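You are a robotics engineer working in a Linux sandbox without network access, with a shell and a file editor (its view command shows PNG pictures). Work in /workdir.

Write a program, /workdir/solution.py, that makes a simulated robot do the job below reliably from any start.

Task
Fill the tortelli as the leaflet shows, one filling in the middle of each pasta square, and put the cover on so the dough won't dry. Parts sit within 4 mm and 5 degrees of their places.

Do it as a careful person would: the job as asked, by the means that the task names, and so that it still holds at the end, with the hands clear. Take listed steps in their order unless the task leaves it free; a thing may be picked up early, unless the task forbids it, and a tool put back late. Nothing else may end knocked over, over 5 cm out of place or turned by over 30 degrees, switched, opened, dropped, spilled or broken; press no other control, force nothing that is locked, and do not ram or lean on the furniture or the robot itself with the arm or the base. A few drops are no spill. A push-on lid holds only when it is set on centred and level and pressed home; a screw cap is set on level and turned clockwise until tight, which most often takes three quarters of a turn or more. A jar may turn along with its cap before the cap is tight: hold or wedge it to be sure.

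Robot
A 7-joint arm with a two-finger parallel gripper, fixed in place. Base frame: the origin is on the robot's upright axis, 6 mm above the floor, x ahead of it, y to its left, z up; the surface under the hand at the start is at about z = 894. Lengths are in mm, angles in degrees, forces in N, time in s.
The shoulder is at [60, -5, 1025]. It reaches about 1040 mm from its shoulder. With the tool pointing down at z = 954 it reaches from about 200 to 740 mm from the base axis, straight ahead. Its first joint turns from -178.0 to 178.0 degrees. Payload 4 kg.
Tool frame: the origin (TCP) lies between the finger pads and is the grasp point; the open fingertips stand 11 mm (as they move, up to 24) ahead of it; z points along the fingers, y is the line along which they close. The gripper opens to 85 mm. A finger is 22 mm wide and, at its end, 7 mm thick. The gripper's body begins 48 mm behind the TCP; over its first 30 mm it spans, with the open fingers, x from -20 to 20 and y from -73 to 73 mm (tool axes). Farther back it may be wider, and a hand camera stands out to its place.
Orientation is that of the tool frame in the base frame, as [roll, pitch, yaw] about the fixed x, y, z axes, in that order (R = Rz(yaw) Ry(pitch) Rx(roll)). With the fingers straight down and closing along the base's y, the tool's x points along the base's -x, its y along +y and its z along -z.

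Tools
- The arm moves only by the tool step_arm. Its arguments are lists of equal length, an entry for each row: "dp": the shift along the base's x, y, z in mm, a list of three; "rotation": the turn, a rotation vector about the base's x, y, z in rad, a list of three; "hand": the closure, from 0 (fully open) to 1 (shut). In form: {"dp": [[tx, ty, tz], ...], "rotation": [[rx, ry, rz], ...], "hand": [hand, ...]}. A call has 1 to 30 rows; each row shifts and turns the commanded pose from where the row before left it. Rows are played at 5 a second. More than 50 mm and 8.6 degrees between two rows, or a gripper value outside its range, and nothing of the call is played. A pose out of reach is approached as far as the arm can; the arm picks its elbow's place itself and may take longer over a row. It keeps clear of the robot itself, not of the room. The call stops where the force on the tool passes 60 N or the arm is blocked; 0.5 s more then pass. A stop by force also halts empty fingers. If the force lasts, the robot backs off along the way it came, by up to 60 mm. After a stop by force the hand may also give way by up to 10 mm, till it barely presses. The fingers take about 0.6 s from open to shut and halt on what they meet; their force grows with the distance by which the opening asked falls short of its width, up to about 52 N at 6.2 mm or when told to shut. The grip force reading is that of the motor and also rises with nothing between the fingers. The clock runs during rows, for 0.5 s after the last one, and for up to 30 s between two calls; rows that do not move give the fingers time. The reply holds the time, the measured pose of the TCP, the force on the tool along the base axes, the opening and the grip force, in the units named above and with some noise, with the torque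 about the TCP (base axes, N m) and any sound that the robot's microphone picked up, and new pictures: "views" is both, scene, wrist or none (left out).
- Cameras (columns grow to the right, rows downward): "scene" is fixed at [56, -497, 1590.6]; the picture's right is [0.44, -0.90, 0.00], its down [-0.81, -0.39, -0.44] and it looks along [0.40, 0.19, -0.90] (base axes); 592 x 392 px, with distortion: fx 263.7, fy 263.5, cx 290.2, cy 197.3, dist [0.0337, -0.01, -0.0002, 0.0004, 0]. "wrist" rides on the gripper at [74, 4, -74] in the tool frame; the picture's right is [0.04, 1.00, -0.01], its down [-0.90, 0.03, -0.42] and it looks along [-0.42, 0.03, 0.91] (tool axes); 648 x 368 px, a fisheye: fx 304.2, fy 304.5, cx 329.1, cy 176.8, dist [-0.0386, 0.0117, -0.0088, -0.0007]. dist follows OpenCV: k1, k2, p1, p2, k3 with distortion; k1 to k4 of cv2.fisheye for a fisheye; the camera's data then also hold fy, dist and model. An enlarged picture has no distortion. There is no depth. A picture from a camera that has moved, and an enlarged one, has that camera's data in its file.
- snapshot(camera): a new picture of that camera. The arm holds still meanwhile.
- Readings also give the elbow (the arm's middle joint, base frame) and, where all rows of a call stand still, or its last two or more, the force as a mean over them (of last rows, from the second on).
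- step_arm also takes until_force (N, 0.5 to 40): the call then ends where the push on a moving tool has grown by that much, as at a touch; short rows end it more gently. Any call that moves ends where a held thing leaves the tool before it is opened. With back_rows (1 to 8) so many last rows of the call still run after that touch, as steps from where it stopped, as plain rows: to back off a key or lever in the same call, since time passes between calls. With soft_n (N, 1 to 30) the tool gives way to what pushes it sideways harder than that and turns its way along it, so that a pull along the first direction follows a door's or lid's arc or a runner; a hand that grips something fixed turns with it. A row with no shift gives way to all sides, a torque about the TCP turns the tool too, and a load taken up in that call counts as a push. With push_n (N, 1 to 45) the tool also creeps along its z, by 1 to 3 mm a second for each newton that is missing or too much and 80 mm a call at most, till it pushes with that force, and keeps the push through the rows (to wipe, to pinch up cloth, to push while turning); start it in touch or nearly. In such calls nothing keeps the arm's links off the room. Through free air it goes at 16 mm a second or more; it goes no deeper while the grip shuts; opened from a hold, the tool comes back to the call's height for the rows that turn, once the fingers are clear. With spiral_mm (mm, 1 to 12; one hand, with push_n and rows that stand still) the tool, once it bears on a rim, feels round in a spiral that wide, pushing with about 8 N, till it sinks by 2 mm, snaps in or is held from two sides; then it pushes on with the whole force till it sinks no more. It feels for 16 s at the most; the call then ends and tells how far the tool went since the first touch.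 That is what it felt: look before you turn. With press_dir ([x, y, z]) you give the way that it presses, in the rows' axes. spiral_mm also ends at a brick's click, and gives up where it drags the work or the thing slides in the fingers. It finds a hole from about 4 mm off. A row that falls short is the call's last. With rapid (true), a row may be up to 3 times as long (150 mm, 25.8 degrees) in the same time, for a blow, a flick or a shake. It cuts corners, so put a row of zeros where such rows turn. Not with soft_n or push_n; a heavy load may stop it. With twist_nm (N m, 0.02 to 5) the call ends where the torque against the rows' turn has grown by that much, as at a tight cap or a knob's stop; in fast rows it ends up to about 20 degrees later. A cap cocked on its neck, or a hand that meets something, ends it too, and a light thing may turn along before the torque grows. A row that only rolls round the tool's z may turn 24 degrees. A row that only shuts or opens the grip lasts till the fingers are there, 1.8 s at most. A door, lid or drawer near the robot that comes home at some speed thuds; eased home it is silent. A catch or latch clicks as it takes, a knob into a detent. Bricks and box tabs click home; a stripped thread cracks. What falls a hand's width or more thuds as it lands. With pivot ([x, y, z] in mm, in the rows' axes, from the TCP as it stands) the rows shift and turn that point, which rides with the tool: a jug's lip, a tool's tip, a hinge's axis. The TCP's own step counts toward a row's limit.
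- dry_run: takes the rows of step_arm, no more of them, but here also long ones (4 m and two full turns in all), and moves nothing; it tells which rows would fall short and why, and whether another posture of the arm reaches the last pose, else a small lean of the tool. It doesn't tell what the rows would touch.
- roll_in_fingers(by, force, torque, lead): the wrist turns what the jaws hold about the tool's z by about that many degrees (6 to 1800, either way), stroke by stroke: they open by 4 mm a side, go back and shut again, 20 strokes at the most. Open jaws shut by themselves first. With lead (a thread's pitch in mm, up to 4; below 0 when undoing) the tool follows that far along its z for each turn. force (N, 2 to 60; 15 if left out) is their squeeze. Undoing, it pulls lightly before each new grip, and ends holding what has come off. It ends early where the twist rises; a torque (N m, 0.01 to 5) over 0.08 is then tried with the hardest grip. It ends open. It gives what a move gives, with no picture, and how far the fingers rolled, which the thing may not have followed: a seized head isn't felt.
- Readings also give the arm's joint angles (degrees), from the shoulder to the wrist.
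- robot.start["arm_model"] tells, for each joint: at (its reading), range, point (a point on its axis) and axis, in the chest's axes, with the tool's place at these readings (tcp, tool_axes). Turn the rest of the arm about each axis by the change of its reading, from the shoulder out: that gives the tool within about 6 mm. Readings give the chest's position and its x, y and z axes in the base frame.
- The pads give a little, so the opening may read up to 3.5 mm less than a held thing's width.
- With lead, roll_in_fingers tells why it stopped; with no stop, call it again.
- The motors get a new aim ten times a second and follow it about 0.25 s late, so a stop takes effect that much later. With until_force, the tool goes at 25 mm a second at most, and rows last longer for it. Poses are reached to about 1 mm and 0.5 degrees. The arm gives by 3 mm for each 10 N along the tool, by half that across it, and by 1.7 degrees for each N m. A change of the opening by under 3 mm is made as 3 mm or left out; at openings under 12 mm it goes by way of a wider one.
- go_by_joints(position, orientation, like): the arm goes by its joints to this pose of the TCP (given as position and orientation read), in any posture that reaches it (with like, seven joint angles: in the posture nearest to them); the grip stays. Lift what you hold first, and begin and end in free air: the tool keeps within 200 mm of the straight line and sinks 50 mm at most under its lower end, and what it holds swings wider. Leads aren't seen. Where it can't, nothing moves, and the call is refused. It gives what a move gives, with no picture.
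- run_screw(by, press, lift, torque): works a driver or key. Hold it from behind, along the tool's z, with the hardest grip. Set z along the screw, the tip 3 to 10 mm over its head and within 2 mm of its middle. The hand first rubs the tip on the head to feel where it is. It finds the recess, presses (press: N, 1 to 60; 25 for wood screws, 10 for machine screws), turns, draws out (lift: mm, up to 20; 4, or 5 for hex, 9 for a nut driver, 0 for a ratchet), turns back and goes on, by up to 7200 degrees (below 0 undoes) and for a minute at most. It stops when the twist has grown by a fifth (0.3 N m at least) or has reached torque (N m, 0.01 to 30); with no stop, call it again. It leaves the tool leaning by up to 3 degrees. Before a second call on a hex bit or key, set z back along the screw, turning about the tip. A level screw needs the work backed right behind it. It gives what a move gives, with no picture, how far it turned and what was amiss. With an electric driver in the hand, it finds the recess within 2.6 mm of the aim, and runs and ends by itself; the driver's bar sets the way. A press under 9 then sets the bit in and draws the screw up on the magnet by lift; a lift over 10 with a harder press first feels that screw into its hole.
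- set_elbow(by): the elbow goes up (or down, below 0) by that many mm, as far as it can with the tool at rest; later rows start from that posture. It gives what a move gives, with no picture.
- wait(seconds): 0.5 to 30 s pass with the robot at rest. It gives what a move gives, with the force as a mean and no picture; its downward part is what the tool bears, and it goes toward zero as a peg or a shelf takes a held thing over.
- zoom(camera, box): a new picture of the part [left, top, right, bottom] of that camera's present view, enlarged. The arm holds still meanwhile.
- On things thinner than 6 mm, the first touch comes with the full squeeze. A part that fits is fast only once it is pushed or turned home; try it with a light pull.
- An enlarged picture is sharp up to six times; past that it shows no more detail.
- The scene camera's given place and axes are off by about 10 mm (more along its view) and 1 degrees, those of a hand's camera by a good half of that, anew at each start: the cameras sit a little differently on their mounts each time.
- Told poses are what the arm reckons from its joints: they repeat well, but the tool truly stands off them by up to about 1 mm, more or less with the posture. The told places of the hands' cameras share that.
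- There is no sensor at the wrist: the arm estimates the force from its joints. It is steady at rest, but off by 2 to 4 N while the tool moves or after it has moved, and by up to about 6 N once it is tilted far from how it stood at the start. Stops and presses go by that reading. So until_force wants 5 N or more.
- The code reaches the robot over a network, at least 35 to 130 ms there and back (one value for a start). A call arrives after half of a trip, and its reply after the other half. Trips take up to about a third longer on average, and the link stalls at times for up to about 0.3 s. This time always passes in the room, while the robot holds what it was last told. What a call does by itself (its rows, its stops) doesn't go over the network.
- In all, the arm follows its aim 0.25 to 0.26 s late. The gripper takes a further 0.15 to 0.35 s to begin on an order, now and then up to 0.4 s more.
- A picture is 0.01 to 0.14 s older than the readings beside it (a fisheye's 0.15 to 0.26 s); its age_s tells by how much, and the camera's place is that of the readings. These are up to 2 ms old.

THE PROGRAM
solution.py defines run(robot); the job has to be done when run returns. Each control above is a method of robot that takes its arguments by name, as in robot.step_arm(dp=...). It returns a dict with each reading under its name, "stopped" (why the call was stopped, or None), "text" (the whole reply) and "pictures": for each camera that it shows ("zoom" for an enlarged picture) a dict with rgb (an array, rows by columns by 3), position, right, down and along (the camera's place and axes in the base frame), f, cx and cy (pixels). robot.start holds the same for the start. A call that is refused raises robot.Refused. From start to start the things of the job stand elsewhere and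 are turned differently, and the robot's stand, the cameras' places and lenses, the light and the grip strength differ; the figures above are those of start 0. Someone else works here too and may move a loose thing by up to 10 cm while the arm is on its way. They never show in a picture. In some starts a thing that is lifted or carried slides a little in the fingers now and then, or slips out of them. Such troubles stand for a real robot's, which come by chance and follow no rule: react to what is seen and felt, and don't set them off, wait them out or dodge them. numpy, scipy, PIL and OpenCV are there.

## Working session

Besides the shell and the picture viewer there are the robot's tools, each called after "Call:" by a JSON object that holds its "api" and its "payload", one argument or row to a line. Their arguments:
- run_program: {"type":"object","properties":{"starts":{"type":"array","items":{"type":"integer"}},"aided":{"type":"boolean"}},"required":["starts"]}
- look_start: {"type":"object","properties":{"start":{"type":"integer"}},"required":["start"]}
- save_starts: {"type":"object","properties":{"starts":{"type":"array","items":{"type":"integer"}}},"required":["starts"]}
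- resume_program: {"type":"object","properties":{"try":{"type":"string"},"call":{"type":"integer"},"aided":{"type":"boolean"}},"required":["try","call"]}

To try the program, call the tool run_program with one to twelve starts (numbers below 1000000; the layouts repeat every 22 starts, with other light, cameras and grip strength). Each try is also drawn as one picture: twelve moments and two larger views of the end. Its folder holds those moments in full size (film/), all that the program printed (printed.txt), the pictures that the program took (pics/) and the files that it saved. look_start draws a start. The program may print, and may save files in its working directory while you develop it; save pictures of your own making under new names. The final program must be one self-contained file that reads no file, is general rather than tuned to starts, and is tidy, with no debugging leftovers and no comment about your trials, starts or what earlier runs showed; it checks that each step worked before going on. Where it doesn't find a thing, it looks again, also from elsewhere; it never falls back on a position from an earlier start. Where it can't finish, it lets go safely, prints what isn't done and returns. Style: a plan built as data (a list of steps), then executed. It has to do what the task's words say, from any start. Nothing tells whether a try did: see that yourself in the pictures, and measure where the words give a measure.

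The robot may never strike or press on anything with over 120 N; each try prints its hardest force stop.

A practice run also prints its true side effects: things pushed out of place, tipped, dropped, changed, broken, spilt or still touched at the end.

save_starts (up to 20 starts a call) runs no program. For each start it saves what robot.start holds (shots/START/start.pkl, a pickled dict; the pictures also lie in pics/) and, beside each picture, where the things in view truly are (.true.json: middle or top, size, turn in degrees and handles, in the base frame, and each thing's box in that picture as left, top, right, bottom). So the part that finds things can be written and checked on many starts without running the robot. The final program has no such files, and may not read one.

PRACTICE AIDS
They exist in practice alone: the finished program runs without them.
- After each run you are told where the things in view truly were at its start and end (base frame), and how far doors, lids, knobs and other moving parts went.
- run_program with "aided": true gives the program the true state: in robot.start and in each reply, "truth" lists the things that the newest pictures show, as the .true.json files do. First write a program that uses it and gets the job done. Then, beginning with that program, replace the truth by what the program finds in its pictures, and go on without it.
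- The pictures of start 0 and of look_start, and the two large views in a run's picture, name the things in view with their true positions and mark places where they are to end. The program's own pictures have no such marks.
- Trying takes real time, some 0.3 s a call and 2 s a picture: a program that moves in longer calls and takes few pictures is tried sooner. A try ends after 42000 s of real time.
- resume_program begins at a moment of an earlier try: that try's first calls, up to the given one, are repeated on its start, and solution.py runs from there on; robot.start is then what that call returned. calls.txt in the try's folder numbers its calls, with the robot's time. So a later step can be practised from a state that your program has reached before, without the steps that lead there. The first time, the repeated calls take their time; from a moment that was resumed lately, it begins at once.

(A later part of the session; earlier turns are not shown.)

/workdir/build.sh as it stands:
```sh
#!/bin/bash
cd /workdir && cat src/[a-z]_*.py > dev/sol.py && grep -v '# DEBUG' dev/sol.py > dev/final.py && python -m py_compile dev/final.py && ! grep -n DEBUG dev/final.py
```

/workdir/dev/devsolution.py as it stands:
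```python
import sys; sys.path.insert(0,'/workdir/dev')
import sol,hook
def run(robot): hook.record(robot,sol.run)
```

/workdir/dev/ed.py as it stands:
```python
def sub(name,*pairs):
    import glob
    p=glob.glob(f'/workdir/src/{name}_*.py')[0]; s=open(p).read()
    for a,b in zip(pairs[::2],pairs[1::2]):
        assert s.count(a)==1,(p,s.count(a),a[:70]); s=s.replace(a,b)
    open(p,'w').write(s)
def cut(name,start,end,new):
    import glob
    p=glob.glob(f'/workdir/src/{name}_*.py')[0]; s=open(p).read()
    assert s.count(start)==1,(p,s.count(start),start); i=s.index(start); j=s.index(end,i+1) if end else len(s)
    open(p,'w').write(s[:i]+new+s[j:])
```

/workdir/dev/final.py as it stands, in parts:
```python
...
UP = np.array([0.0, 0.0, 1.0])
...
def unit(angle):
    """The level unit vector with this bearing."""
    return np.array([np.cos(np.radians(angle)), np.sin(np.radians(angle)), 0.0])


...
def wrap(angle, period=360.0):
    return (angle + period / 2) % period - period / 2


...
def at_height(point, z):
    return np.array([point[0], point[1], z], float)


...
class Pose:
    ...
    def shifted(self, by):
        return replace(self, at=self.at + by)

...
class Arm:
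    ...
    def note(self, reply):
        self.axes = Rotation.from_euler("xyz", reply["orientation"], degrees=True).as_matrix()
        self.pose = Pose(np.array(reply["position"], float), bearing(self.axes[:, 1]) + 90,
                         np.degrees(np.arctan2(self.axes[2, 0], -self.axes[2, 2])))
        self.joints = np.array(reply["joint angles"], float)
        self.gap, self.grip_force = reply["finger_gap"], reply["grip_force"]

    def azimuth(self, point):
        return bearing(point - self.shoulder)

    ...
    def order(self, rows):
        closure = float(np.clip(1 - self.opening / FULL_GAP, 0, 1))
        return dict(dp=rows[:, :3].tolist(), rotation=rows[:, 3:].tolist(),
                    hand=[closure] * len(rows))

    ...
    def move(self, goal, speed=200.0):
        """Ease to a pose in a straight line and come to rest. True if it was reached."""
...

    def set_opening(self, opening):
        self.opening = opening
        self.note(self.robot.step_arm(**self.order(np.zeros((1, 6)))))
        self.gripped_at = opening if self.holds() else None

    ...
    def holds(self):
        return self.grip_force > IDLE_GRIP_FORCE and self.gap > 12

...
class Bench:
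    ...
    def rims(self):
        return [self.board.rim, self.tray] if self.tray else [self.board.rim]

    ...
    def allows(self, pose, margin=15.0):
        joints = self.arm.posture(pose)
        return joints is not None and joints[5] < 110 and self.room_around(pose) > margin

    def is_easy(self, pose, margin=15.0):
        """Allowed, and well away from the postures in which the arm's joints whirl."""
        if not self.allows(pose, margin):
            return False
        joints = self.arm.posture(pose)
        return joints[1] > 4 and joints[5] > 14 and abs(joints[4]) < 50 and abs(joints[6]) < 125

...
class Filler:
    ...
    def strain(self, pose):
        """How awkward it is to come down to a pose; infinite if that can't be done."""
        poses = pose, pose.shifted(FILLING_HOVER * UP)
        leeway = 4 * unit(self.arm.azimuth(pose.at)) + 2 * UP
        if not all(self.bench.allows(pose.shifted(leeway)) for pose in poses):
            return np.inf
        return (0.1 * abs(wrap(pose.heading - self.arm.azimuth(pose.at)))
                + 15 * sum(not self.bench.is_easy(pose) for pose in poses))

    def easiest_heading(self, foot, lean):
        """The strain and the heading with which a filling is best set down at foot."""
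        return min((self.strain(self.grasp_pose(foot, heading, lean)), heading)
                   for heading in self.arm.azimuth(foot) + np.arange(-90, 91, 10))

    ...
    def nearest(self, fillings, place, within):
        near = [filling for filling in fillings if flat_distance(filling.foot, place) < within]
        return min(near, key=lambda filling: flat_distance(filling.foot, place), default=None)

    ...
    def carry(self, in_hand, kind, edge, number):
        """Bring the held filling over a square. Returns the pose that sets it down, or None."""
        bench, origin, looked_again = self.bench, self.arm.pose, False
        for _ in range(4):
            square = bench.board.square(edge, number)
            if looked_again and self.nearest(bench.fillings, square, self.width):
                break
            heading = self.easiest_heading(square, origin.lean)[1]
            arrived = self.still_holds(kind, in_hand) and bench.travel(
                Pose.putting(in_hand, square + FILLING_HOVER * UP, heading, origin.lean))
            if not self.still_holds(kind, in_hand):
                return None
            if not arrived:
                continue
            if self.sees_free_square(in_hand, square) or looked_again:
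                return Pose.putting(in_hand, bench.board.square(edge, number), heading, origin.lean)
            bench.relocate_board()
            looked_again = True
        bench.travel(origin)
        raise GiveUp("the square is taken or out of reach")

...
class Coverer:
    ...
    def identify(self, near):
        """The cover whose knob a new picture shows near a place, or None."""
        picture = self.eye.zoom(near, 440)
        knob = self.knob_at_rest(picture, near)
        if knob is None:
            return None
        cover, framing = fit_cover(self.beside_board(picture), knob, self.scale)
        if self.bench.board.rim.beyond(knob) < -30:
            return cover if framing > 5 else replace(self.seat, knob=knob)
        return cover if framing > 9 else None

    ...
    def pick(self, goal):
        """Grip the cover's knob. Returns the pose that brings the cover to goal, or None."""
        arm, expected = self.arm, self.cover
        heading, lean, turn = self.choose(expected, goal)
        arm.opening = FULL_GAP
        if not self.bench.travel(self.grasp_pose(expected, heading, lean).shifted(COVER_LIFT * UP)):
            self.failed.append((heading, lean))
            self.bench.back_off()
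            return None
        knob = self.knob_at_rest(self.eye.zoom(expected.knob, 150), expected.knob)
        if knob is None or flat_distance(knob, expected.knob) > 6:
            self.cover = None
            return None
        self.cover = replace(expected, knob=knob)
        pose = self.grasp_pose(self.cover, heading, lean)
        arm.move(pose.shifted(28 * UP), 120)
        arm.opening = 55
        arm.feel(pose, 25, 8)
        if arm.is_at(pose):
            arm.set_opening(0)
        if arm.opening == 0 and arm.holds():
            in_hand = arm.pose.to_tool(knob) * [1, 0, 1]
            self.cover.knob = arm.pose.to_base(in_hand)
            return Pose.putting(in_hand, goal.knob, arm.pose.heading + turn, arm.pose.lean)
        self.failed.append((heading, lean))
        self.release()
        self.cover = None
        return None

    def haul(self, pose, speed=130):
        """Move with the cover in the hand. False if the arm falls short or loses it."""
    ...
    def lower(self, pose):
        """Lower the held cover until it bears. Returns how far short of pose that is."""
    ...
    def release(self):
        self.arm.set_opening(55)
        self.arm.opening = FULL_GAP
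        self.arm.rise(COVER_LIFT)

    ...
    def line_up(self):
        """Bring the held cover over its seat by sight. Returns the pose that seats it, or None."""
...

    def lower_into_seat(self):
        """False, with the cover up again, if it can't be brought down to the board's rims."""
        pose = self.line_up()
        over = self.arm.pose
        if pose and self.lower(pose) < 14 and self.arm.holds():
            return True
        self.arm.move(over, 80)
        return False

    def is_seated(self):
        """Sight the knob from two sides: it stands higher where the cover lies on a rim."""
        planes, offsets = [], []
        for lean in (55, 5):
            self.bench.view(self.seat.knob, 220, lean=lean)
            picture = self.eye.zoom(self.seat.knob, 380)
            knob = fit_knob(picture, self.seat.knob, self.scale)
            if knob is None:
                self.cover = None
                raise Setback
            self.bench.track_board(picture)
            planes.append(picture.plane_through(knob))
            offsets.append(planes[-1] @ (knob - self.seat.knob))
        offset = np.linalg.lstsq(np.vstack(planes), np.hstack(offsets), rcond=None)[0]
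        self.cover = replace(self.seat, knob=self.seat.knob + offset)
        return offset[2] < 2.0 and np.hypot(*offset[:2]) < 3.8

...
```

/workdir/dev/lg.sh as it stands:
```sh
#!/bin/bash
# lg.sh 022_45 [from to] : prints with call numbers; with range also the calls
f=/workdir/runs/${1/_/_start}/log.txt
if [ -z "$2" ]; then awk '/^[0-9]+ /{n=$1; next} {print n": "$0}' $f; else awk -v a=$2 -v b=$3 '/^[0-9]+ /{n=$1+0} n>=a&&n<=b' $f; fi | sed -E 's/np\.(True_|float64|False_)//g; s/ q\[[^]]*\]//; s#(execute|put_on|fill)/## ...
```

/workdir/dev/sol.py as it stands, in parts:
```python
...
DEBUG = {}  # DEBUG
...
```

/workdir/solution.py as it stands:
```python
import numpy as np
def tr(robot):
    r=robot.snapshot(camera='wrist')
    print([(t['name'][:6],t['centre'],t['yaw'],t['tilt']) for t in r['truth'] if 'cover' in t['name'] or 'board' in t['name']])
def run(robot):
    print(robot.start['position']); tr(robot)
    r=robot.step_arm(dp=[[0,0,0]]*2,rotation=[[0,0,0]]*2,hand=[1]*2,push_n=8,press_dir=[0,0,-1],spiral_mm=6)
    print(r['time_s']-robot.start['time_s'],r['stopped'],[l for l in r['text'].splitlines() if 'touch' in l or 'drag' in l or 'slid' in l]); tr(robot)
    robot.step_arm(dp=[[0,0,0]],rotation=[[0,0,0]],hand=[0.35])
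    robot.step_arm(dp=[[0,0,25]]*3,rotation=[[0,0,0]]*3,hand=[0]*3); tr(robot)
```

View /workdir/runs/026_start135/film.png

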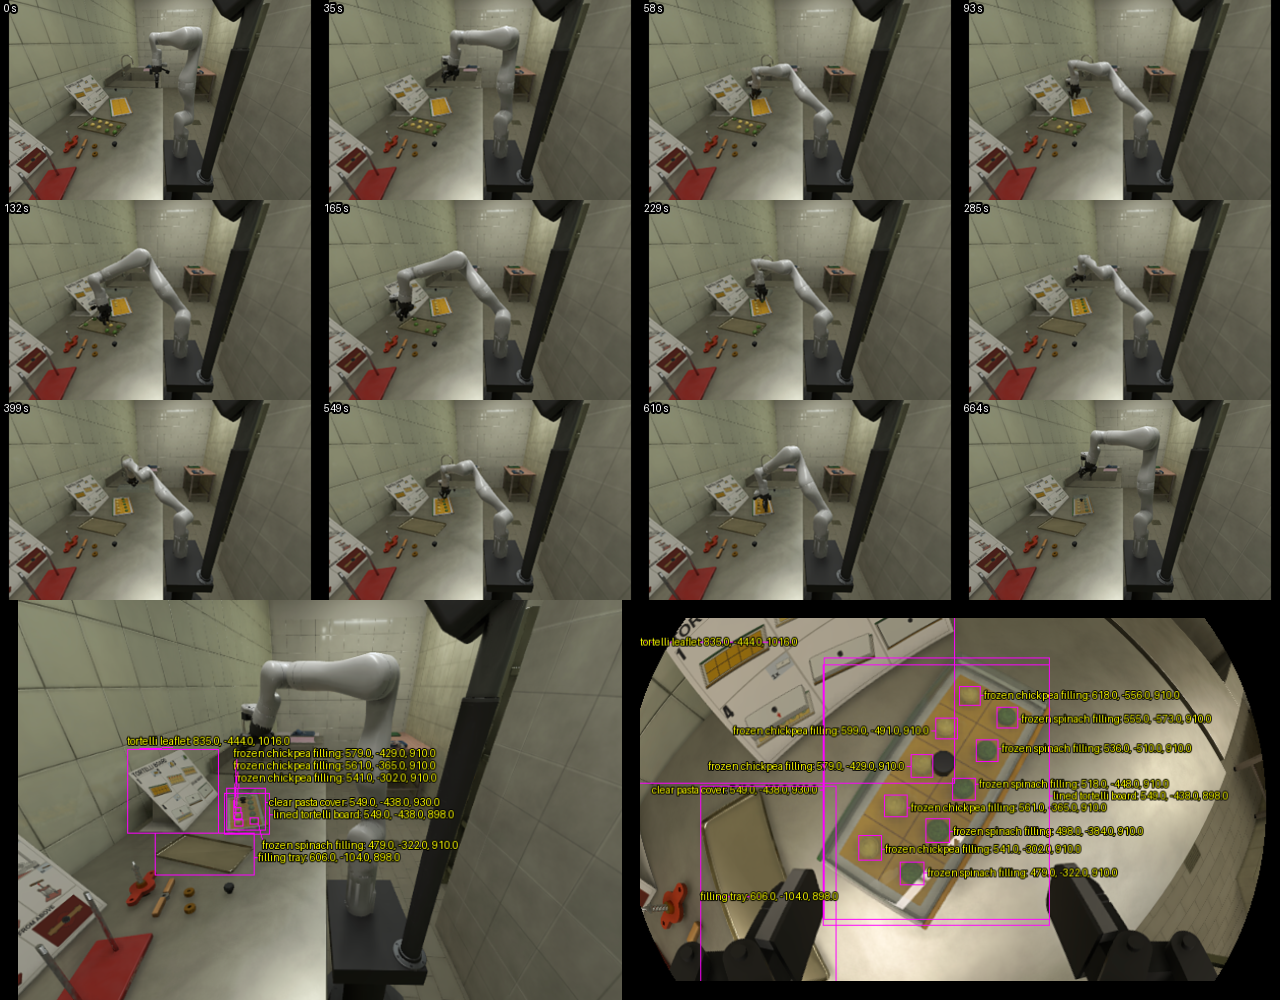

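```bash
cd /workdir/dev && cat > /tmp/x.py <<'E'
from ed import *
sub('g','''    def set_opening(self, opening):''','''    def feel_round(self):
        """Press down lightly and circle until the held thing sinks in. Returns the way gone."""
        before = self.pose.at
        self.note(self.robot.step_arm(**self.order(np.zeros((2, 6))), push_n=8, spiral_mm=6,
                                      press_dir=[0, 0, -1]))
        return self.pose.at - before

    def set_opening(self, opening):''')
sub('i','''        leeway = 4 * unit(self.arm.azimuth(pose.at)) + 2 * UP
        if not all(self.bench.allows(pose.shifted(leeway)) for pose in poses):
            return np.inf
        return (0.1 * abs(wrap(pose.heading - self.arm.azimuth(pose.at)))
                + 15 * sum(not self.bench.is_easy(pose) for pose in poses))
''','''        if not all(map(self.bench.allows, poses)):
            return np.inf
        radial = self.arm.azimuth(pose.at)
        has_leeway = all(self.bench.allows(pose.shifted(8 * unit(radial) + 2 * UP))
                         for pose in poses)
        return (0.1 * abs(wrap(pose.heading - radial)) + 200 * (not has_leeway)
                + 15 * sum(not self.bench.is_easy(pose) for pose in poses))
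''','''            if looked_again and self.nearest(bench.fillings, square, self.width):
                break
            heading = self.easiest_heading(square, origin.lean)[1]
''','''            strain, heading = self.easiest_heading(square, origin.lean)
            if strain == np.inf or looked_again and self.nearest(bench.fillings, square, self.width):
                break
''')
cut('j','    def lower_into_seat(self):','    def is_seated(self):','''    def work_off_rim(self, height):
        """Ease a cover that has landed on a rim into its seat; the board slides along a little."""
        arm, board = self.arm, self.bench.board
        self.bench.board = replace(board, centre=board.centre + at_height(arm.feel_round(), 0))
        print('SPIRAL', (self.bench.board.centre - board.centre).round(1), round(arm.pose.at[2] - height, 1))  # DEBUG
        self.lower(replace(arm.pose, at=at_height(arm.pose.at, height)))

    def lower_into_seat(self):
        """False, with the cover up again, if it can't be brought down to the board's rims."""
        pose = self.line_up()
        over = self.arm.pose
        short = self.lower(pose) if pose else np.inf
        if short > 14 or not self.arm.holds():
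            self.arm.move(over, 80)
            return False
        if short > 2.2:
            self.work_off_rim(pose.at[2])
        return True

''')
sub('j','''            if knob is None:
                self.cover = None
                raise Setback
''','''            if knob is None:
                self.cover = None
                return False
''','np.hypot(*offset[:2]) < 3.8','np.hypot(*offset[:2]) < 3.4',
'''        self.release()
        return self.is_seated()
''','''        self.release()
        if not self.is_seated():
            raise Setback
        return True
''')
E
cat ed.py; PYTHONPATH=.:$PYTHONPATH python /tmp/x.py; cd .. ; ./build.sh; awk 'length>100' dev/final.py; grep -n -A32 "def work_off_rim" dev/final.py; W=150 dev/lg.sh 026_114 | grep -B4 -A6 -E "TROUBLE|LOOKAGAIN" | grep -v GRIP
```

```text
def sub(name,*pairs):
    import glob
    p=glob.glob(f'/workdir/src/{name}_*.py')[0]; s=open(p).read()
    for a,b in zip(pairs[::2],pairs[1::2]):
        assert s.count(a)==1,(p,s.count(a),a[:70]); s=s.replace(a,b)
    open(p,'w').write(s)
def cut(name,start,end,new):
    import glob
    p=glob.glob(f'/workdir/src/{name}_*.py')[0]; s=open(p).read()
    assert s.count(start)==1,(p,s.count(start),start); i=s.index(start); j=s.index(end,i+1) if end else len(s)
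    open(p,'w').write(s[:i]+new+s[j:])
            if strain == np.inf or looked_again and self.nearest(bench.fillings, square, self.width):
1844:    def work_off_rim(self, height):
1845-        """Ease a cover that has landed on a rim into its seat; the board slides along a little."""
1846-        arm, board = self.arm, self.bench.board
1847-        self.bench.board = replace(board, centre=board.centre + at_height(arm.feel_round(), 0))
1848-        self.lower(replace(arm.pose, at=at_height(arm.pose.at, height)))
1849-
1850-    def lower_into_seat(self):
1851-        """False, with the cover up again, if it can't be brought down to the board's rims."""
1852-        pose = self.line_up()
1853-        over = self.arm.pose
1854-        short = self.lower(pose) if pose else np.inf
1855-        if short > 14 or not self.arm.holds():
1856-            self.arm.move(over, 80)
1857-            return False
1858-        if short > 2.2:
1859-            self.work_off_rim(pose.at[2])
1860-        return True
1861-
1862-    def is_seated(self):
1863-        """Sight the knob from two sides: it stands higher where the cover lies on a rim."""
1864-        planes, offsets = [], []
1865-        for lean in (55, 5):
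1866-            self.bench.view(self.seat.knob, 220, lean=lean)
1867-            picture = self.eye.zoom(self.seat.knob, 380)
1868-            knob = fit_knob(picture, self.seat.knob, self.scale)
1869-            if knob is None:
1870-                self.cover = None
1871-                return False
1872-            self.bench.track_board(picture)
1873-            planes.append(picture.plane_through(knob))
1874-            offsets.append(planes[-1] @ (knob - self.seat.knob))
1875-        offset = np.linalg.lstsq(np.vstack(planes), np.hstack(offsets), rcond=None)[0]
1876-        self.cover = replace(self.seat, knob=self.seat.knob + offset)
143: GRASP chickpea ochre 5 [ 729.6 -127.   908.5] 0 15 0 6
154: TROUBLE the square is taken or out of reach
161: GRASP chickpea ochre 5 [ 729.5 -127.3  908.5] 0 15 0 6
174: LOOKAGAIN
184: PLACED [ 0.8 -2.3  0. ]
184: GRASP chickpea ochre 5 [ 621.7 -504.4  911.9] 0 15 0 35
```

```bash
cd /workdir/dev && cat > /tmp/x.py <<'E'
from ed import *
sub('i','''            if strain == np.inf or looked_again and self.nearest(bench.fillings, square, self.width):
''','''            is_taken = looked_again and self.nearest(bench.fillings, square, self.width)
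            if is_taken or strain == np.inf:
''')
E
PYTHONPATH=.:$PYTHONPATH python /tmp/x.py; cd .. ; ./build.sh; awk 'length>100' dev/final.py; cp dev/devsolution.py solution.py
```

```text
(no output)
```

Call:
{"api": "run_program", "payload": {
  "starts": [127,135,114,140,141,142,143,144,145,146,147,148],
  "aided": true
}}

```text
start 127: the program ran to its end; ended at 329 s after 254 calls; force stops 0; side effects: none; picture: runs/031_start127/film.png
truly, at the start (base frame, mm): lined tortelli board middle [686.0, 106.0, 907.0], turned -125.0 degrees; frozen spinach filling middle [406.0, 461.0, 915.0], turned 105.0 degrees; frozen spinach filling middle [447.0, 282.0, 915.0], turned -65.0 degrees; frozen spinach filling middle [463.0, 325.0, 915.0], turned 116.0 degrees; frozen spinach filling middle [348.0, 302.0, 915.0], turned -8.0 degrees; frozen spinach filling middle [398.0, 386.0, 915.0], turned -169.0 degrees; frozen chickpea filling middle [347.0, 260.0, 915.0], turned 99.0 degrees; frozen chickpea filling middle [454.0, 385.0, 915.0], turned 76.0 degrees; frozen chickpea filling middle [394.0, 231.0, 915.0], turned 104.0 degrees; frozen chickpea filling middle [486.0, 429.0, 915.0], turned -168.0 degrees; frozen chickpea filling middle [401.0, 345.0, 915.0], turned -159.0 degrees; clear pasta cover middle [878.0, -57.0, 932.0], turned 72.0 degrees
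truly, at the end (base frame, mm): lined tortelli board middle [686.0, 106.0, 907.0], turned -125.0 degrees; frozen spinach filling middle [588.0, 20.0, 918.0], turned 113.0 degrees; frozen spinach filling middle [660.0, 124.0, 918.0], turned -69.0 degrees; frozen spinach filling middle [695.0, 174.0, 918.0], turned 113.0 degrees; frozen spinach filling middle [624.0, 72.0, 918.0], turned 19.0 degrees; frozen spinach filling middle [731.0, 227.0, 918.0], turned 161.0 degrees; frozen chickpea filling middle [640.0, -16.0, 918.0], turned 31.0 degrees; frozen chickpea filling middle [747.0, 139.0, 918.0], turned 44.0 degrees; frozen chickpea filling middle [674.0, 36.0, 918.0], turned 62.0 degrees; frozen chickpea filling middle [784.0, 192.0, 918.0], turned 137.0 degrees; frozen chickpea filling middle [713.0, 88.0, 918.0], turned 159.0 degrees; clear pasta cover middle [686.0, 106.0, 937.0], turned 55.0 degrees; filling tray middle [419.0, 336.0, 907.0], turned -19.0 degrees; tortelli leaflet middle [855.0, 375.0, 1023.0], turned -35.0 degrees

start 135: the program ran to its end; ended at 469 s after 356 calls; force stops 0; side effects: none; picture: runs/031_start135/film.png
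truly, at the start (base frame, mm): lined tortelli board middle [568.0, -424.0, 898.0], turned -69.0 degrees; frozen spinach filling middle [489.0, -84.0, 907.0], turned -19.0 degrees; frozen spinach filling middle [497.0, -27.0, 907.0], turned 134.0 degrees; frozen spinach filling middle [554.0, -45.0, 907.0], turned 175.0 degrees; frozen spinach filling middle [729.0, -114.0, 907.0], turned 23.0 degrees; frozen spinach filling middle [699.0, -185.0, 907.0], turned 40.0 degrees; frozen chickpea filling middle [547.0, -102.0, 907.0], turned -119.0 degrees; frozen chickpea filling middle [586.0, -129.0, 907.0], turned 135.0 degrees; frozen chickpea filling middle [623.0, -81.0, 907.0], turned -50.0 degrees; frozen chickpea filling middle [641.0, -148.0, 907.0], turned 152.0 degrees; frozen chickpea filling middle [680.0, -111.0, 907.0], turned -91.0 degrees; clear pasta cover middle [693.0, -746.0, 924.0], turned -6.0 degrees
truly, at the end (base frame, mm): lined tortelli board middle [569.0, -421.0, 898.0], turned -69.0 degrees; frozen spinach filling middle [515.0, -372.0, 910.0], turned -48.0 degrees; frozen spinach filling middle [490.0, -311.0, 910.0], turned 116.0 degrees; frozen spinach filling middle [538.0, -436.0, 910.0], turned 149.0 degrees; frozen spinach filling middle [586.0, -557.0, 910.0], turned -16.0 degrees; frozen spinach filling middle [563.0, -497.0, 910.0], turned -69.0 degrees; frozen chickpea filling middle [551.0, -286.0, 910.0], turned -135.0 degrees; frozen chickpea filling middle [576.0, -349.0, 910.0], turned 114.0 degrees; frozen chickpea filling middle [600.0, -410.0, 910.0], turned -80.0 degrees; frozen chickpea filling middle [622.0, -472.0, 910.0], turned 125.0 degrees; frozen chickpea filling middle [646.0, -534.0, 910.0], turned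 -121.0 degrees; clear pasta cover middle [569.0, -421.0, 930.0], turned -69.0 degrees; filling tray middle [606.0, -104.0, 898.0], turned -108.0 degrees; tortelli leaflet middle [835.0, -444.0, 1016.0], turned -91.0 degrees

start 114: the program ran to its end; ended at 362 s after 271 calls; force stops 0; side effects: none; picture: runs/031_start114/film.png
truly, at the start (base frame, mm): lined tortelli board middle [507.0, -418.0, 912.0], turned -22.0 degrees; frozen chickpea filling middle [629.0, -45.0, 920.0], turned 143.0 degrees; frozen chickpea filling middle [565.0, -153.0, 920.0], turned -72.0 degrees; frozen chickpea filling middle [729.0, -126.0, 920.0], turned 48.0 degrees; frozen chickpea filling middle [679.0, -50.0, 920.0], turned 85.0 degrees; frozen chickpea filling middle [627.0, -115.0, 920.0], turned 66.0 degrees; frozen spinach filling middle [529.0, -122.0, 920.0], turned -147.0 degrees; frozen spinach filling middle [563.0, -89.0, 920.0], turned 68.0 degrees; frozen spinach filling middle [677.0, -129.0, 920.0], turned -129.0 degrees; frozen spinach filling middle [743.0, -78.0, 920.0], turned -143.0 degrees; frozen spinach filling middle [508.0, -82.0, 920.0], turned 7.0 degrees; clear pasta cover middle [553.0, -686.0, 939.0], turned 2.0 degrees; black top knob middle [553.0, 15.0, 917.0], turned -149.0 degrees; filling tray middle [631.0, -101.0, 910.0], turned -87.0 degrees; thumb nut middle [579.0, 158.0, 912.0], turned -145.0 degrees; wooden cross handle middle [638.0, 93.0, 913.0], turned -135.0 degrees
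truly, at the end (base frame, mm): lined tortelli board middle [507.0, -418.0, 912.0], turned -22.0 degrees; frozen chickpea filling middle [430.0, -423.0, 923.0], turned 101.0 degrees; frozen chickpea filling middle [367.0, -396.0, 923.0], turned -73.0 degrees; frozen chickpea filling middle [622.0, -501.0, 923.0], turned 17.0 degrees; frozen chickpea filling middle [494.0, -448.0, 923.0], turned 86.0 degrees; frozen chickpea filling middle [558.0, -476.0, 923.0], turned 34.0 degrees; frozen spinach filling middle [456.0, -360.0, 923.0], turned -175.0 degrees; frozen spinach filling middle [520.0, -386.0, 923.0], turned 37.0 degrees; frozen spinach filling middle [583.0, -413.0, 923.0], turned -155.0 degrees; frozen spinach filling middle [647.0, -439.0, 923.0], turned -172.0 degrees; frozen spinach filling middle [392.0, -333.0, 923.0], turned -28.0 degrees; clear pasta cover middle [508.0, -418.0, 945.0], turned -23.0 degrees; filling tray middle [631.0, -101.0, 910.0], turned -87.0 degrees

start 140: the program ran to its end; ended at 390 s after 285 calls; force stops 0; side effects: none; picture: runs/031_start140/film.png
truly, at the start (base frame, mm): lined tortelli board middle [429.0, -349.0, 901.0], turned 38.0 degrees; frozen chickpea filling middle [707.0, -49.0, 909.0], turned 74.0 degrees; frozen chickpea filling middle [523.0, 19.0, 909.0], turned 26.0 degrees; frozen chickpea filling middle [640.0, -6.0, 909.0], turned 14.0 degrees; frozen chickpea filling middle [551.0, -75.0, 909.0], turned 36.0 degrees; frozen chickpea filling middle [765.0, 6.0, 909.0], turned -128.0 degrees; frozen spinach filling middle [714.0, 16.0, 909.0], turned -154.0 degrees; frozen spinach filling middle [602.0, -72.0, 909.0], turned 41.0 degrees; frozen spinach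 filling middle [652.0, -79.0, 909.0], turned 119.0 degrees; frozen spinach filling middle [576.0, -4.0, 909.0], turned -6.0 degrees; frozen spinach filling middle [752.0, -46.0, 909.0], turned -98.0 degrees; clear pasta cover middle [707.0, -711.0, 926.0], turned -6.0 degrees; black top knob middle [516.0, 93.0, 907.0], turned -126.0 degrees; filling tray middle [648.0, -30.0, 901.0], turned -92.0 degrees; thumb nut middle [498.0, 156.0, 903.0], turned -104.0 degrees; wooden cross handle middle [570.0, 196.0, 902.0], turned -75.0 degrees
truly, at the end (base frame, mm): lined tortelli board middle [429.0, -349.0, 901.0], turned 38.0 degrees; frozen chickpea filling middle [548.0, -296.0, 912.0], turned 45.0 degrees; frozen chickpea filling middle [397.0, -411.0, 912.0], turned -22.0 degrees; frozen chickpea filling middle [448.0, -373.0, 912.0], turned -29.0 degrees; frozen chickpea filling middle [348.0, -449.0, 912.0], turned -88.0 degrees; frozen chickpea filling middle [499.0, -335.0, 912.0], turned -170.0 degrees; frozen spinach filling middle [460.0, -285.0, 912.0], turned -126.0 degrees; frozen spinach filling middle [311.0, -400.0, 912.0], turned -12.0 degrees; frozen spinach filling middle [410.0, -323.0, 912.0], turned 9.0 degrees; frozen spinach filling middle [361.0, -362.0, 912.0], turned -56.0 degrees; frozen spinach filling middle [510.0, -246.0, 912.0], turned -123.0 degrees; clear pasta cover middle [430.0, -348.0, 931.0], turned 38.0 degrees; tortelli leaflet middle [814.0, -388.0, 1025.0], turned -90.0 degrees

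start 141: the program ran to its end; ended at 348 s after 268 calls; force stops 0; side effects: none; picture: runs/031_start141/film.png
truly, at the start (base frame, mm): lined tortelli board middle [538.0, -250.0, 916.0], turned 171.0 degrees; frozen spinach filling middle [636.0, -63.0, 924.0], turned 39.0 degrees; frozen spinach filling middle [503.0, -8.0, 924.0], turned 13.0 degrees; frozen spinach filling middle [558.0, -53.0, 924.0], turned 75.0 degrees; frozen spinach filling middle [688.0, 19.0, 924.0], turned -178.0 degrees; frozen spinach filling middle [483.0, 66.0, 924.0], turned -12.0 degrees; frozen chickpea filling middle [678.0, -27.0, 924.0], turned 35.0 degrees; frozen chickpea filling middle [449.0, -27.0, 924.0], turned 102.0 degrees; frozen chickpea filling middle [579.0, 47.0, 924.0], turned -33.0 degrees; frozen chickpea filling middle [645.0, 9.0, 924.0], turned -43.0 degrees; frozen chickpea filling middle [539.0, 33.0, 924.0], turned -74.0 degrees; clear pasta cover middle [689.0, -579.0, 940.0], turned 26.0 degrees; filling tray middle [575.0, -8.0, 916.0], turned -99.0 degrees; thumb nut middle [464.0, 212.0, 918.0], turned -87.0 degrees; black top knob middle [549.0, 176.0, 922.0], turned -123.0 degrees
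truly, at the end (base frame, mm): lined tortelli board middle [538.0, -250.0, 916.0], turned 171.0 degrees; frozen spinach filling middle [603.0, -228.0, 927.0], turned 22.0 degrees; frozen spinach filling middle [480.0, -210.0, 927.0], turned -12.0 degrees; frozen spinach filling middle [542.0, -218.0, 927.0], turned 1.0 degrees; frozen spinach filling middle [665.0, -239.0, 927.0], turned 170.0 degrees; frozen spinach filling middle [419.0, -201.0, 927.0], turned -150.0 degrees; frozen chickpea filling middle [654.0, -298.0, 927.0], turned 11.0 degrees; frozen chickpea filling middle [409.0, -260.0, 927.0], turned 69.0 degrees; frozen chickpea filling middle [470.0, -270.0, 927.0], turned -141.0 degrees; frozen chickpea filling middle [593.0, -290.0, 927.0], turned -73.0 degrees; frozen chickpea filling middle [533.0, -280.0, 927.0], turned -108.0 degrees; clear pasta cover middle [538.0, -251.0, 946.0], turned -9.0 degrees; filling tray middle [575.0, -8.0, 916.0], turned -99.0 degrees; tortelli leaflet middle [880.0, -217.0, 1033.0], turned -87.0 degrees

start 142: the program ran to its end; ended at 446 s after 340 calls; force stops 0; side effects: none; picture: runs/031_start142/film.png
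truly, at the start (base frame, mm): lined tortelli board middle [591.0, -396.0, 912.0], turned -92.0 degrees; frozen chickpea filling middle [438.0, -6.0, 920.0], turned 20.0 degrees; frozen chickpea filling middle [634.0, -89.0, 920.0], turned -137.0 degrees; frozen chickpea filling middle [535.0, -16.0, 920.0], turned 102.0 degrees; frozen chickpea filling middle [538.0, -90.0, 920.0], turned -27.0 degrees; frozen chickpea filling middle [642.0, -9.0, 920.0], turned -115.0 degrees; frozen spinach filling middle [593.0, -1.0, 920.0], turned -134.0 degrees; frozen spinach filling middle [498.0, -72.0, 920.0], turned 31.0 degrees; frozen spinach filling middle [427.0, -77.0, 920.0], turned -26.0 degrees; frozen spinach filling middle [572.0, -68.0, 920.0], turned -175.0 degrees; frozen spinach filling middle [488.0, -17.0, 920.0], turned 54.0 degrees; clear pasta cover middle [566.0, -738.0, 936.0], turned 20.0 degrees
truly, at the end (base frame, mm): lined tortelli board middle [591.0, -396.0, 912.0], turned -92.0 degrees; frozen chickpea filling middle [565.0, -272.0, 923.0], turned -9.0 degrees; frozen chickpea filling middle [556.0, -517.0, 923.0], turned -176.0 degrees; frozen chickpea filling middle [560.0, -394.0, 923.0], turned 67.0 degrees; frozen chickpea filling middle [562.0, -332.0, 923.0], turned -49.0 degrees; frozen chickpea filling middle [558.0, -455.0, 923.0], turned -67.0 degrees; frozen spinach filling middle [619.0, -458.0, 923.0], turned -84.0 degrees; frozen spinach filling middle [623.0, -334.0, 923.0], turned -6.0 degrees; frozen spinach filling middle [625.0, -275.0, 923.0], turned -95.0 degrees; frozen spinach filling middle [617.0, -518.0, 923.0], turned 150.0 degrees; frozen spinach filling middle [620.0, -396.0, 923.0], turned 21.0 degrees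; clear pasta cover middle [592.0, -396.0, 942.0], turned 88.0 degrees; filling tray middle [546.0, -47.0, 911.0], turned -100.0 degrees; tortelli leaflet middle [867.0, -367.0, 1044.0], turned -84.0 degrees

start 143: the program ran to its end; ended at 349 s after 262 calls; force stops 0; side effects: none; picture: runs/031_start143/film.png
truly, at the start (base frame, mm): lined tortelli board middle [531.0, -344.0, 904.0], turned 142.0 degrees; frozen chickpea filling middle [652.0, -34.0, 912.0], turned 82.0 degrees; frozen chickpea filling middle [433.0, 29.0, 912.0], turned -3.0 degrees; frozen chickpea filling middle [511.0, -47.0, 912.0], turned 97.0 degrees; frozen chickpea filling middle [555.0, -15.0, 912.0], turned 107.0 degrees; frozen chickpea filling middle [654.0, 12.0, 912.0], turned -13.0 degrees; frozen spinach filling middle [611.0, 19.0, 912.0], turned 86.0 degrees; frozen spinach filling middle [537.0, 30.0, 912.0], turned -45.0 degrees; frozen spinach filling middle [488.0, 29.0, 912.0], turned 139.0 degrees; frozen spinach filling middle [605.0, -40.0, 912.0], turned -54.0 degrees; frozen spinach filling middle [433.0, -41.0, 912.0], turned -81.0 degrees; clear pasta cover middle [709.0, -644.0, 930.0], turned 14.0 degrees; thumb nut middle [503.0, 202.0, 905.0], turned -80.0 degrees; black top knob middle [529.0, 129.0, 910.0], turned -73.0 degrees; thumb nut middle [438.0, 341.0, 905.0], turned -40.0 degrees; filling tray middle [551.0, 0.0, 903.0], turned -85.0 degrees
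truly, at the end (base frame, mm): lined tortelli board middle [531.0, -344.0, 904.0], turned 142.0 degrees; frozen chickpea filling middle [603.0, -358.0, 915.0], turned -13.0 degrees; frozen chickpea filling middle [447.0, -235.0, 915.0], turned -39.0 degrees; frozen chickpea filling middle [500.0, -276.0, 915.0], turned -5.0 degrees; frozen chickpea filling middle [551.0, -316.0, 915.0], turned 74.0 degrees; frozen chickpea filling middle [655.0, -399.0, 915.0], turned -49.0 degrees; frozen spinach filling middle [615.0, -451.0, 915.0], turned 45.0 degrees; frozen spinach filling middle [563.0, -411.0, 915.0], turned -86.0 degrees; frozen spinach filling middle [458.0, -328.0, 915.0], turned 95.0 degrees; frozen spinach filling middle [511.0, -369.0, 915.0], turned -165.0 degrees; frozen spinach filling middle [405.0, -287.0, 915.0], turned -118.0 degrees; clear pasta cover middle [532.0, -344.0, 936.0], turned -38.0 degrees; filling tray middle [551.0, 0.0, 903.0], turned -85.0 degrees

start 144: the program ran to its end; ended at 349 s after 272 calls; force stops 0; side effects: none; picture: runs/031_start144/film.png
truly, at the start (base frame, mm): lined tortelli board middle [648.0, -136.0, 907.0], turned -92.0 degrees; frozen chickpea filling middle [716.0, 223.0, 915.0], turned 91.0 degrees; frozen chickpea filling middle [577.0, 168.0, 915.0], turned 154.0 degrees; frozen chickpea filling middle [529.0, 154.0, 915.0], turned -47.0 degrees; frozen chickpea filling middle [646.0, 258.0, 915.0], turned 158.0 degrees; frozen chickpea filling middle [663.0, 213.0, 915.0], turned -74.0 degrees; frozen spinach filling middle [609.0, 219.0, 915.0], turned 163.0 degrees; frozen spinach filling middle [686.0, 285.0, 915.0], turned -105.0 degrees; frozen spinach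 filling middle [622.0, 178.0, 915.0], turned -140.0 degrees; frozen spinach filling middle [488.0, 204.0, 915.0], turned 163.0 degrees; frozen spinach filling middle [552.0, 217.0, 915.0], turned 140.0 degrees; clear pasta cover middle [737.0, -476.0, 933.0], turned 9.0 degrees; black top knob middle [541.0, 377.0, 913.0], turned -144.0 degrees; filling tray middle [618.0, 200.0, 906.0], turned -68.0 degrees; thumb nut middle [602.0, 421.0, 908.0], turned -122.0 degrees
truly, at the end (base frame, mm): lined tortelli board middle [648.0, -136.0, 907.0], turned -92.0 degrees; frozen chickpea filling middle [610.0, -270.0, 918.0], turned 47.0 degrees; frozen chickpea filling middle [615.0, -68.0, 918.0], turned 129.0 degrees; frozen chickpea filling middle [616.0, -1.0, 918.0], turned -65.0 degrees; frozen chickpea filling middle [612.0, -136.0, 918.0], turned 176.0 degrees; frozen chickpea filling middle [611.0, -203.0, 918.0], turned -114.0 degrees; frozen spinach filling middle [676.0, -271.0, 918.0], turned 79.0 degrees; frozen spinach filling middle [685.0, -70.0, 918.0], turned 145.0 degrees; frozen spinach filling middle [678.0, -204.0, 918.0], turned -177.0 degrees; frozen spinach filling middle [685.0, -3.0, 918.0], turned 136.0 degrees; frozen spinach filling middle [679.0, -138.0, 918.0], turned 104.0 degrees; clear pasta cover middle [648.0, -137.0, 939.0], turned 88.0 degrees; tortelli leaflet middle [886.0, -124.0, 1024.0], turned -91.0 degrees; filling tray middle [618.0, 200.0, 906.0], turned -68.0 degrees

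start 145: the program ran to its end; ended at 359 s after 250 calls; force stops 0; side effects: none; picture: runs/031_start145/film.png
truly, at the start (base frame, mm): lined tortelli board middle [368.0, -332.0, 914.0], turned 139.0 degrees; frozen spinach filling middle [679.0, -6.0, 923.0], turned -18.0 degrees; frozen spinach filling middle [724.0, -83.0, 923.0], turned 133.0 degrees; frozen spinach filling middle [614.0, -46.0, 923.0], turned 75.0 degrees; frozen spinach filling middle [676.0, -139.0, 923.0], turned 169.0 degrees; frozen spinach filling middle [681.0, -48.0, 923.0], turned 161.0 degrees; frozen chickpea filling middle [628.0, -85.0, 923.0], turned 29.0 degrees; frozen chickpea filling middle [693.0, -196.0, 923.0], turned 24.0 degrees; frozen chickpea filling middle [585.0, 7.0, 923.0], turned -108.0 degrees; frozen chickpea filling middle [646.0, 54.0, 923.0], turned -69.0 degrees; frozen chickpea filling middle [754.0, -151.0, 923.0], turned 119.0 degrees; clear pasta cover middle [289.0, -658.0, 940.0], turned -38.0 degrees
truly, at the end (base frame, mm): lined tortelli board middle [363.0, -335.0, 914.0], turned 139.0 degrees; frozen spinach filling middle [335.0, -268.0, 925.0], turned -66.0 degrees; frozen spinach filling middle [433.0, -352.0, 925.0], turned 114.0 degrees; frozen spinach filling middle [287.0, -226.0, 925.0], turned 35.0 degrees; frozen spinach filling middle [481.0, -394.0, 925.0], turned 139.0 degrees; frozen spinach filling middle [384.0, -311.0, 925.0], turned 156.0 degrees; frozen chickpea filling middle [390.0, -401.0, 925.0], turned 8.0 degrees; frozen chickpea filling middle [244.0, -275.0, 925.0], turned 8.0 degrees; frozen chickpea filling middle [342.0, -360.0, 925.0], turned -159.0 degrees; frozen chickpea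 filling middle [293.0, -316.0, 925.0], turned -158.0 degrees; frozen chickpea filling middle [440.0, -443.0, 925.0], turned 117.0 degrees; clear pasta cover middle [361.0, -335.0, 945.0], turned -41.0 degrees; tortelli leaflet middle [663.0, -513.0, 1046.0], turned -132.0 degrees

start 146: the program ran to its end; ended at 352 s after 244 calls; force stops 0; side effects: none; picture: runs/031_start146/film.png
truly, at the start (base frame, mm): lined tortelli board middle [513.0, -22.0, 904.0], turned 13.0 degrees; frozen chickpea filling middle [437.0, 304.0, 912.0], turned 31.0 degrees; frozen chickpea filling middle [661.0, 341.0, 912.0], turned -161.0 degrees; frozen chickpea filling middle [537.0, 331.0, 912.0], turned 9.0 degrees; frozen chickpea filling middle [599.0, 351.0, 912.0], turned 178.0 degrees; frozen chickpea filling middle [633.0, 408.0, 912.0], turned 64.0 degrees; frozen spinach filling middle [451.0, 242.0, 912.0], turned -127.0 degrees; frozen spinach filling middle [493.0, 274.0, 912.0], turned 103.0 degrees; frozen spinach filling middle [545.0, 267.0, 912.0], turned -161.0 degrees; frozen spinach filling middle [604.0, 290.0, 912.0], turned -29.0 degrees; frozen spinach filling middle [491.0, 326.0, 912.0], turned -164.0 degrees; clear pasta cover middle [645.0, -376.0, 930.0], turned 0.0 degrees; filling tray middle [546.0, 325.0, 902.0], turned -73.0 degrees; black top knob middle [480.0, 467.0, 909.0], turned -67.0 degrees; thumb nut middle [496.0, 544.0, 904.0], turned -118.0 degrees; wooden cross handle middle [597.0, 527.0, 905.0], turned -74.0 degrees
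truly, at the end (base frame, mm): lined tortelli board middle [513.0, -22.0, 904.0], turned 13.0 degrees; frozen chickpea filling middle [392.0, -84.0, 915.0], turned -23.0 degrees; frozen chickpea filling middle [647.0, -23.0, 915.0], turned 166.0 degrees; frozen chickpea filling middle [519.0, -52.0, 915.0], turned -32.0 degrees; frozen chickpea filling middle [584.0, -38.0, 915.0], turned 143.0 degrees; frozen chickpea filling middle [456.0, -69.0, 915.0], turned -82.0 degrees; frozen spinach filling middle [378.0, -20.0, 915.0], turned 129.0 degrees; frozen spinach filling middle [505.0, 11.0, 915.0], turned 73.0 degrees; frozen spinach filling middle [441.0, -5.0, 915.0], turned 99.0 degrees; frozen spinach filling middle [633.0, 41.0, 915.0], turned -118.0 degrees; frozen spinach filling middle [568.0, 25.0, 915.0], turned 163.0 degrees; clear pasta cover middle [513.0, -22.0, 936.0], turned 13.0 degrees; tortelli leaflet middle [892.0, 5.0, 1038.0], turned -86.0 degrees; filling tray middle [546.0, 325.0, 902.0], turned -73.0 degrees

start 147: the program ran to its end; ended at 376 s after 285 calls; force stops 0; side effects: none; picture: runs/031_start147/film.png
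truly, at the start (base frame, mm): lined tortelli board middle [619.0, -404.0, 898.0], turned -80.0 degrees; frozen chickpea filling middle [623.0, -83.0, 907.0], turned -147.0 degrees; frozen chickpea filling middle [675.0, -75.0, 907.0], turned -102.0 degrees; frozen chickpea filling middle [552.0, -15.0, 907.0], turned -170.0 degrees; frozen chickpea filling middle [618.0, -21.0, 907.0], turned 135.0 degrees; frozen chickpea filling middle [723.0, -19.0, 907.0], turned -91.0 degrees; frozen spinach filling middle [514.0, -76.0, 907.0], turned -115.0 degrees; frozen spinach filling middle [567.0, -73.0, 907.0], turned -99.0 degrees; frozen spinach filling middle [476.0, -19.0, 907.0], turned -32.0 degrees; frozen spinach filling middle [668.0, 4.0, 907.0], turned 173.0 degrees; frozen spinach filling middle [735.0, -69.0, 907.0], turned -13.0 degrees; clear pasta cover middle [662.0, -741.0, 925.0], turned -15.0 degrees; thumb nut middle [475.0, 126.0, 899.0], turned -61.0 degrees; black top knob middle [468.0, 66.0, 904.0], turned -87.0 degrees; thumb nut middle [539.0, 235.0, 899.0], turned -134.0 degrees; wooden cross handle middle [644.0, 192.0, 899.0], turned -134.0 degrees
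truly, at the end (base frame, mm): lined tortelli board middle [619.0, -404.0, 898.0], turned -80.0 degrees; frozen chickpea filling middle [586.0, -410.0, 910.0], turned 174.0 degrees; frozen chickpea filling middle [596.0, -477.0, 910.0], turned -137.0 degrees; frozen chickpea filling middle [560.0, -274.0, 910.0], turned -136.0 degrees; frozen chickpea filling middle [572.0, -342.0, 910.0], turned 103.0 degrees; frozen chickpea filling middle [610.0, -546.0, 910.0], turned -135.0 degrees; frozen spinach filling middle [639.0, -331.0, 910.0], turned -135.0 degrees; frozen spinach filling middle [653.0, -397.0, 910.0], turned -125.0 degrees; frozen spinach filling middle [628.0, -262.0, 910.0], turned -51.0 degrees; frozen spinach filling middle [665.0, -466.0, 910.0], turned -165.0 degrees; frozen spinach filling middle [679.0, -534.0, 910.0], turned -63.0 degrees; clear pasta cover middle [620.0, -404.0, 932.0], turned -80.0 degrees; filling tray middle [608.0, -50.0, 897.0], turned -82.0 degrees; tortelli leaflet middle [862.0, -391.0, 1028.0], turned -89.0 degrees

start 148: the program ran to its end; ended at 388 s after 284 calls; force stops 0; side effects: none; picture: runs/031_start148/film.png
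truly, at the start (base frame, mm): lined tortelli board middle [544.0, -394.0, 901.0], turned -79.0 degrees; frozen chickpea filling middle [562.0, -133.0, 909.0], turned -138.0 degrees; frozen chickpea filling middle [643.0, -68.0, 909.0], turned 57.0 degrees; frozen chickpea filling middle [602.0, -83.0, 909.0], turned 149.0 degrees; frozen chickpea filling middle [499.0, -139.0, 909.0], turned 29.0 degrees; frozen chickpea filling middle [531.0, -47.0, 909.0], turned 106.0 degrees; frozen spinach filling middle [665.0, 34.0, 909.0], turned -77.0 degrees; frozen spinach filling middle [574.0, -16.0, 909.0], turned 37.0 degrees; frozen spinach filling middle [480.0, -68.0, 909.0], turned 7.0 degrees; frozen spinach filling middle [694.0, -67.0, 909.0], turned -115.0 degrees; frozen spinach filling middle [638.0, -16.0, 909.0], turned 177.0 degrees; clear pasta cover middle [662.0, -732.0, 927.0], turned 2.0 degrees; black top knob middle [465.0, 49.0, 907.0], turned -39.0 degrees; thumb nut middle [449.0, 168.0, 903.0], turned -46.0 degrees; filling tray middle [591.0, -61.0, 900.0], turned -65.0 degrees; wooden cross handle middle [539.0, 167.0, 902.0], turned -117.0 degrees
truly, at the end (base frame, mm): lined tortelli board middle [544.0, -394.0, 901.0], turned -79.0 degrees; frozen chickpea filling middle [485.0, -269.0, 913.0], turned -116.0 degrees; frozen chickpea filling middle [535.0, -530.0, 913.0], turned 15.0 degrees; frozen chickpea filling middle [522.0, -465.0, 913.0], turned 113.0 degrees; frozen chickpea filling middle [499.0, -335.0, 913.0], turned -6.0 degrees; frozen chickpea filling middle [510.0, -400.0, 913.0], turned 50.0 degrees; frozen spinach filling middle [576.0, -388.0, 913.0], turned -47.0 degrees; frozen spinach filling middle [563.0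, -323.0, 913.0], turned 51.0 degrees; frozen spinach filling middle [551.0, -258.0, 913.0], turned 4.0 degrees; frozen spinach filling middle [587.0, -453.0, 913.0], turned -110.0 degrees; frozen spinach filling middle [600.0, -520.0, 913.0], turned 134.0 degrees; clear pasta cover middle [543.0, -395.0, 933.0], turned 100.0 degrees; filling tray middle [591.0, -61.0, 900.0], turned -65.0 degrees; tortelli leaflet middle [836.0, -387.0, 1034.0], turned -87.0 degrees
```

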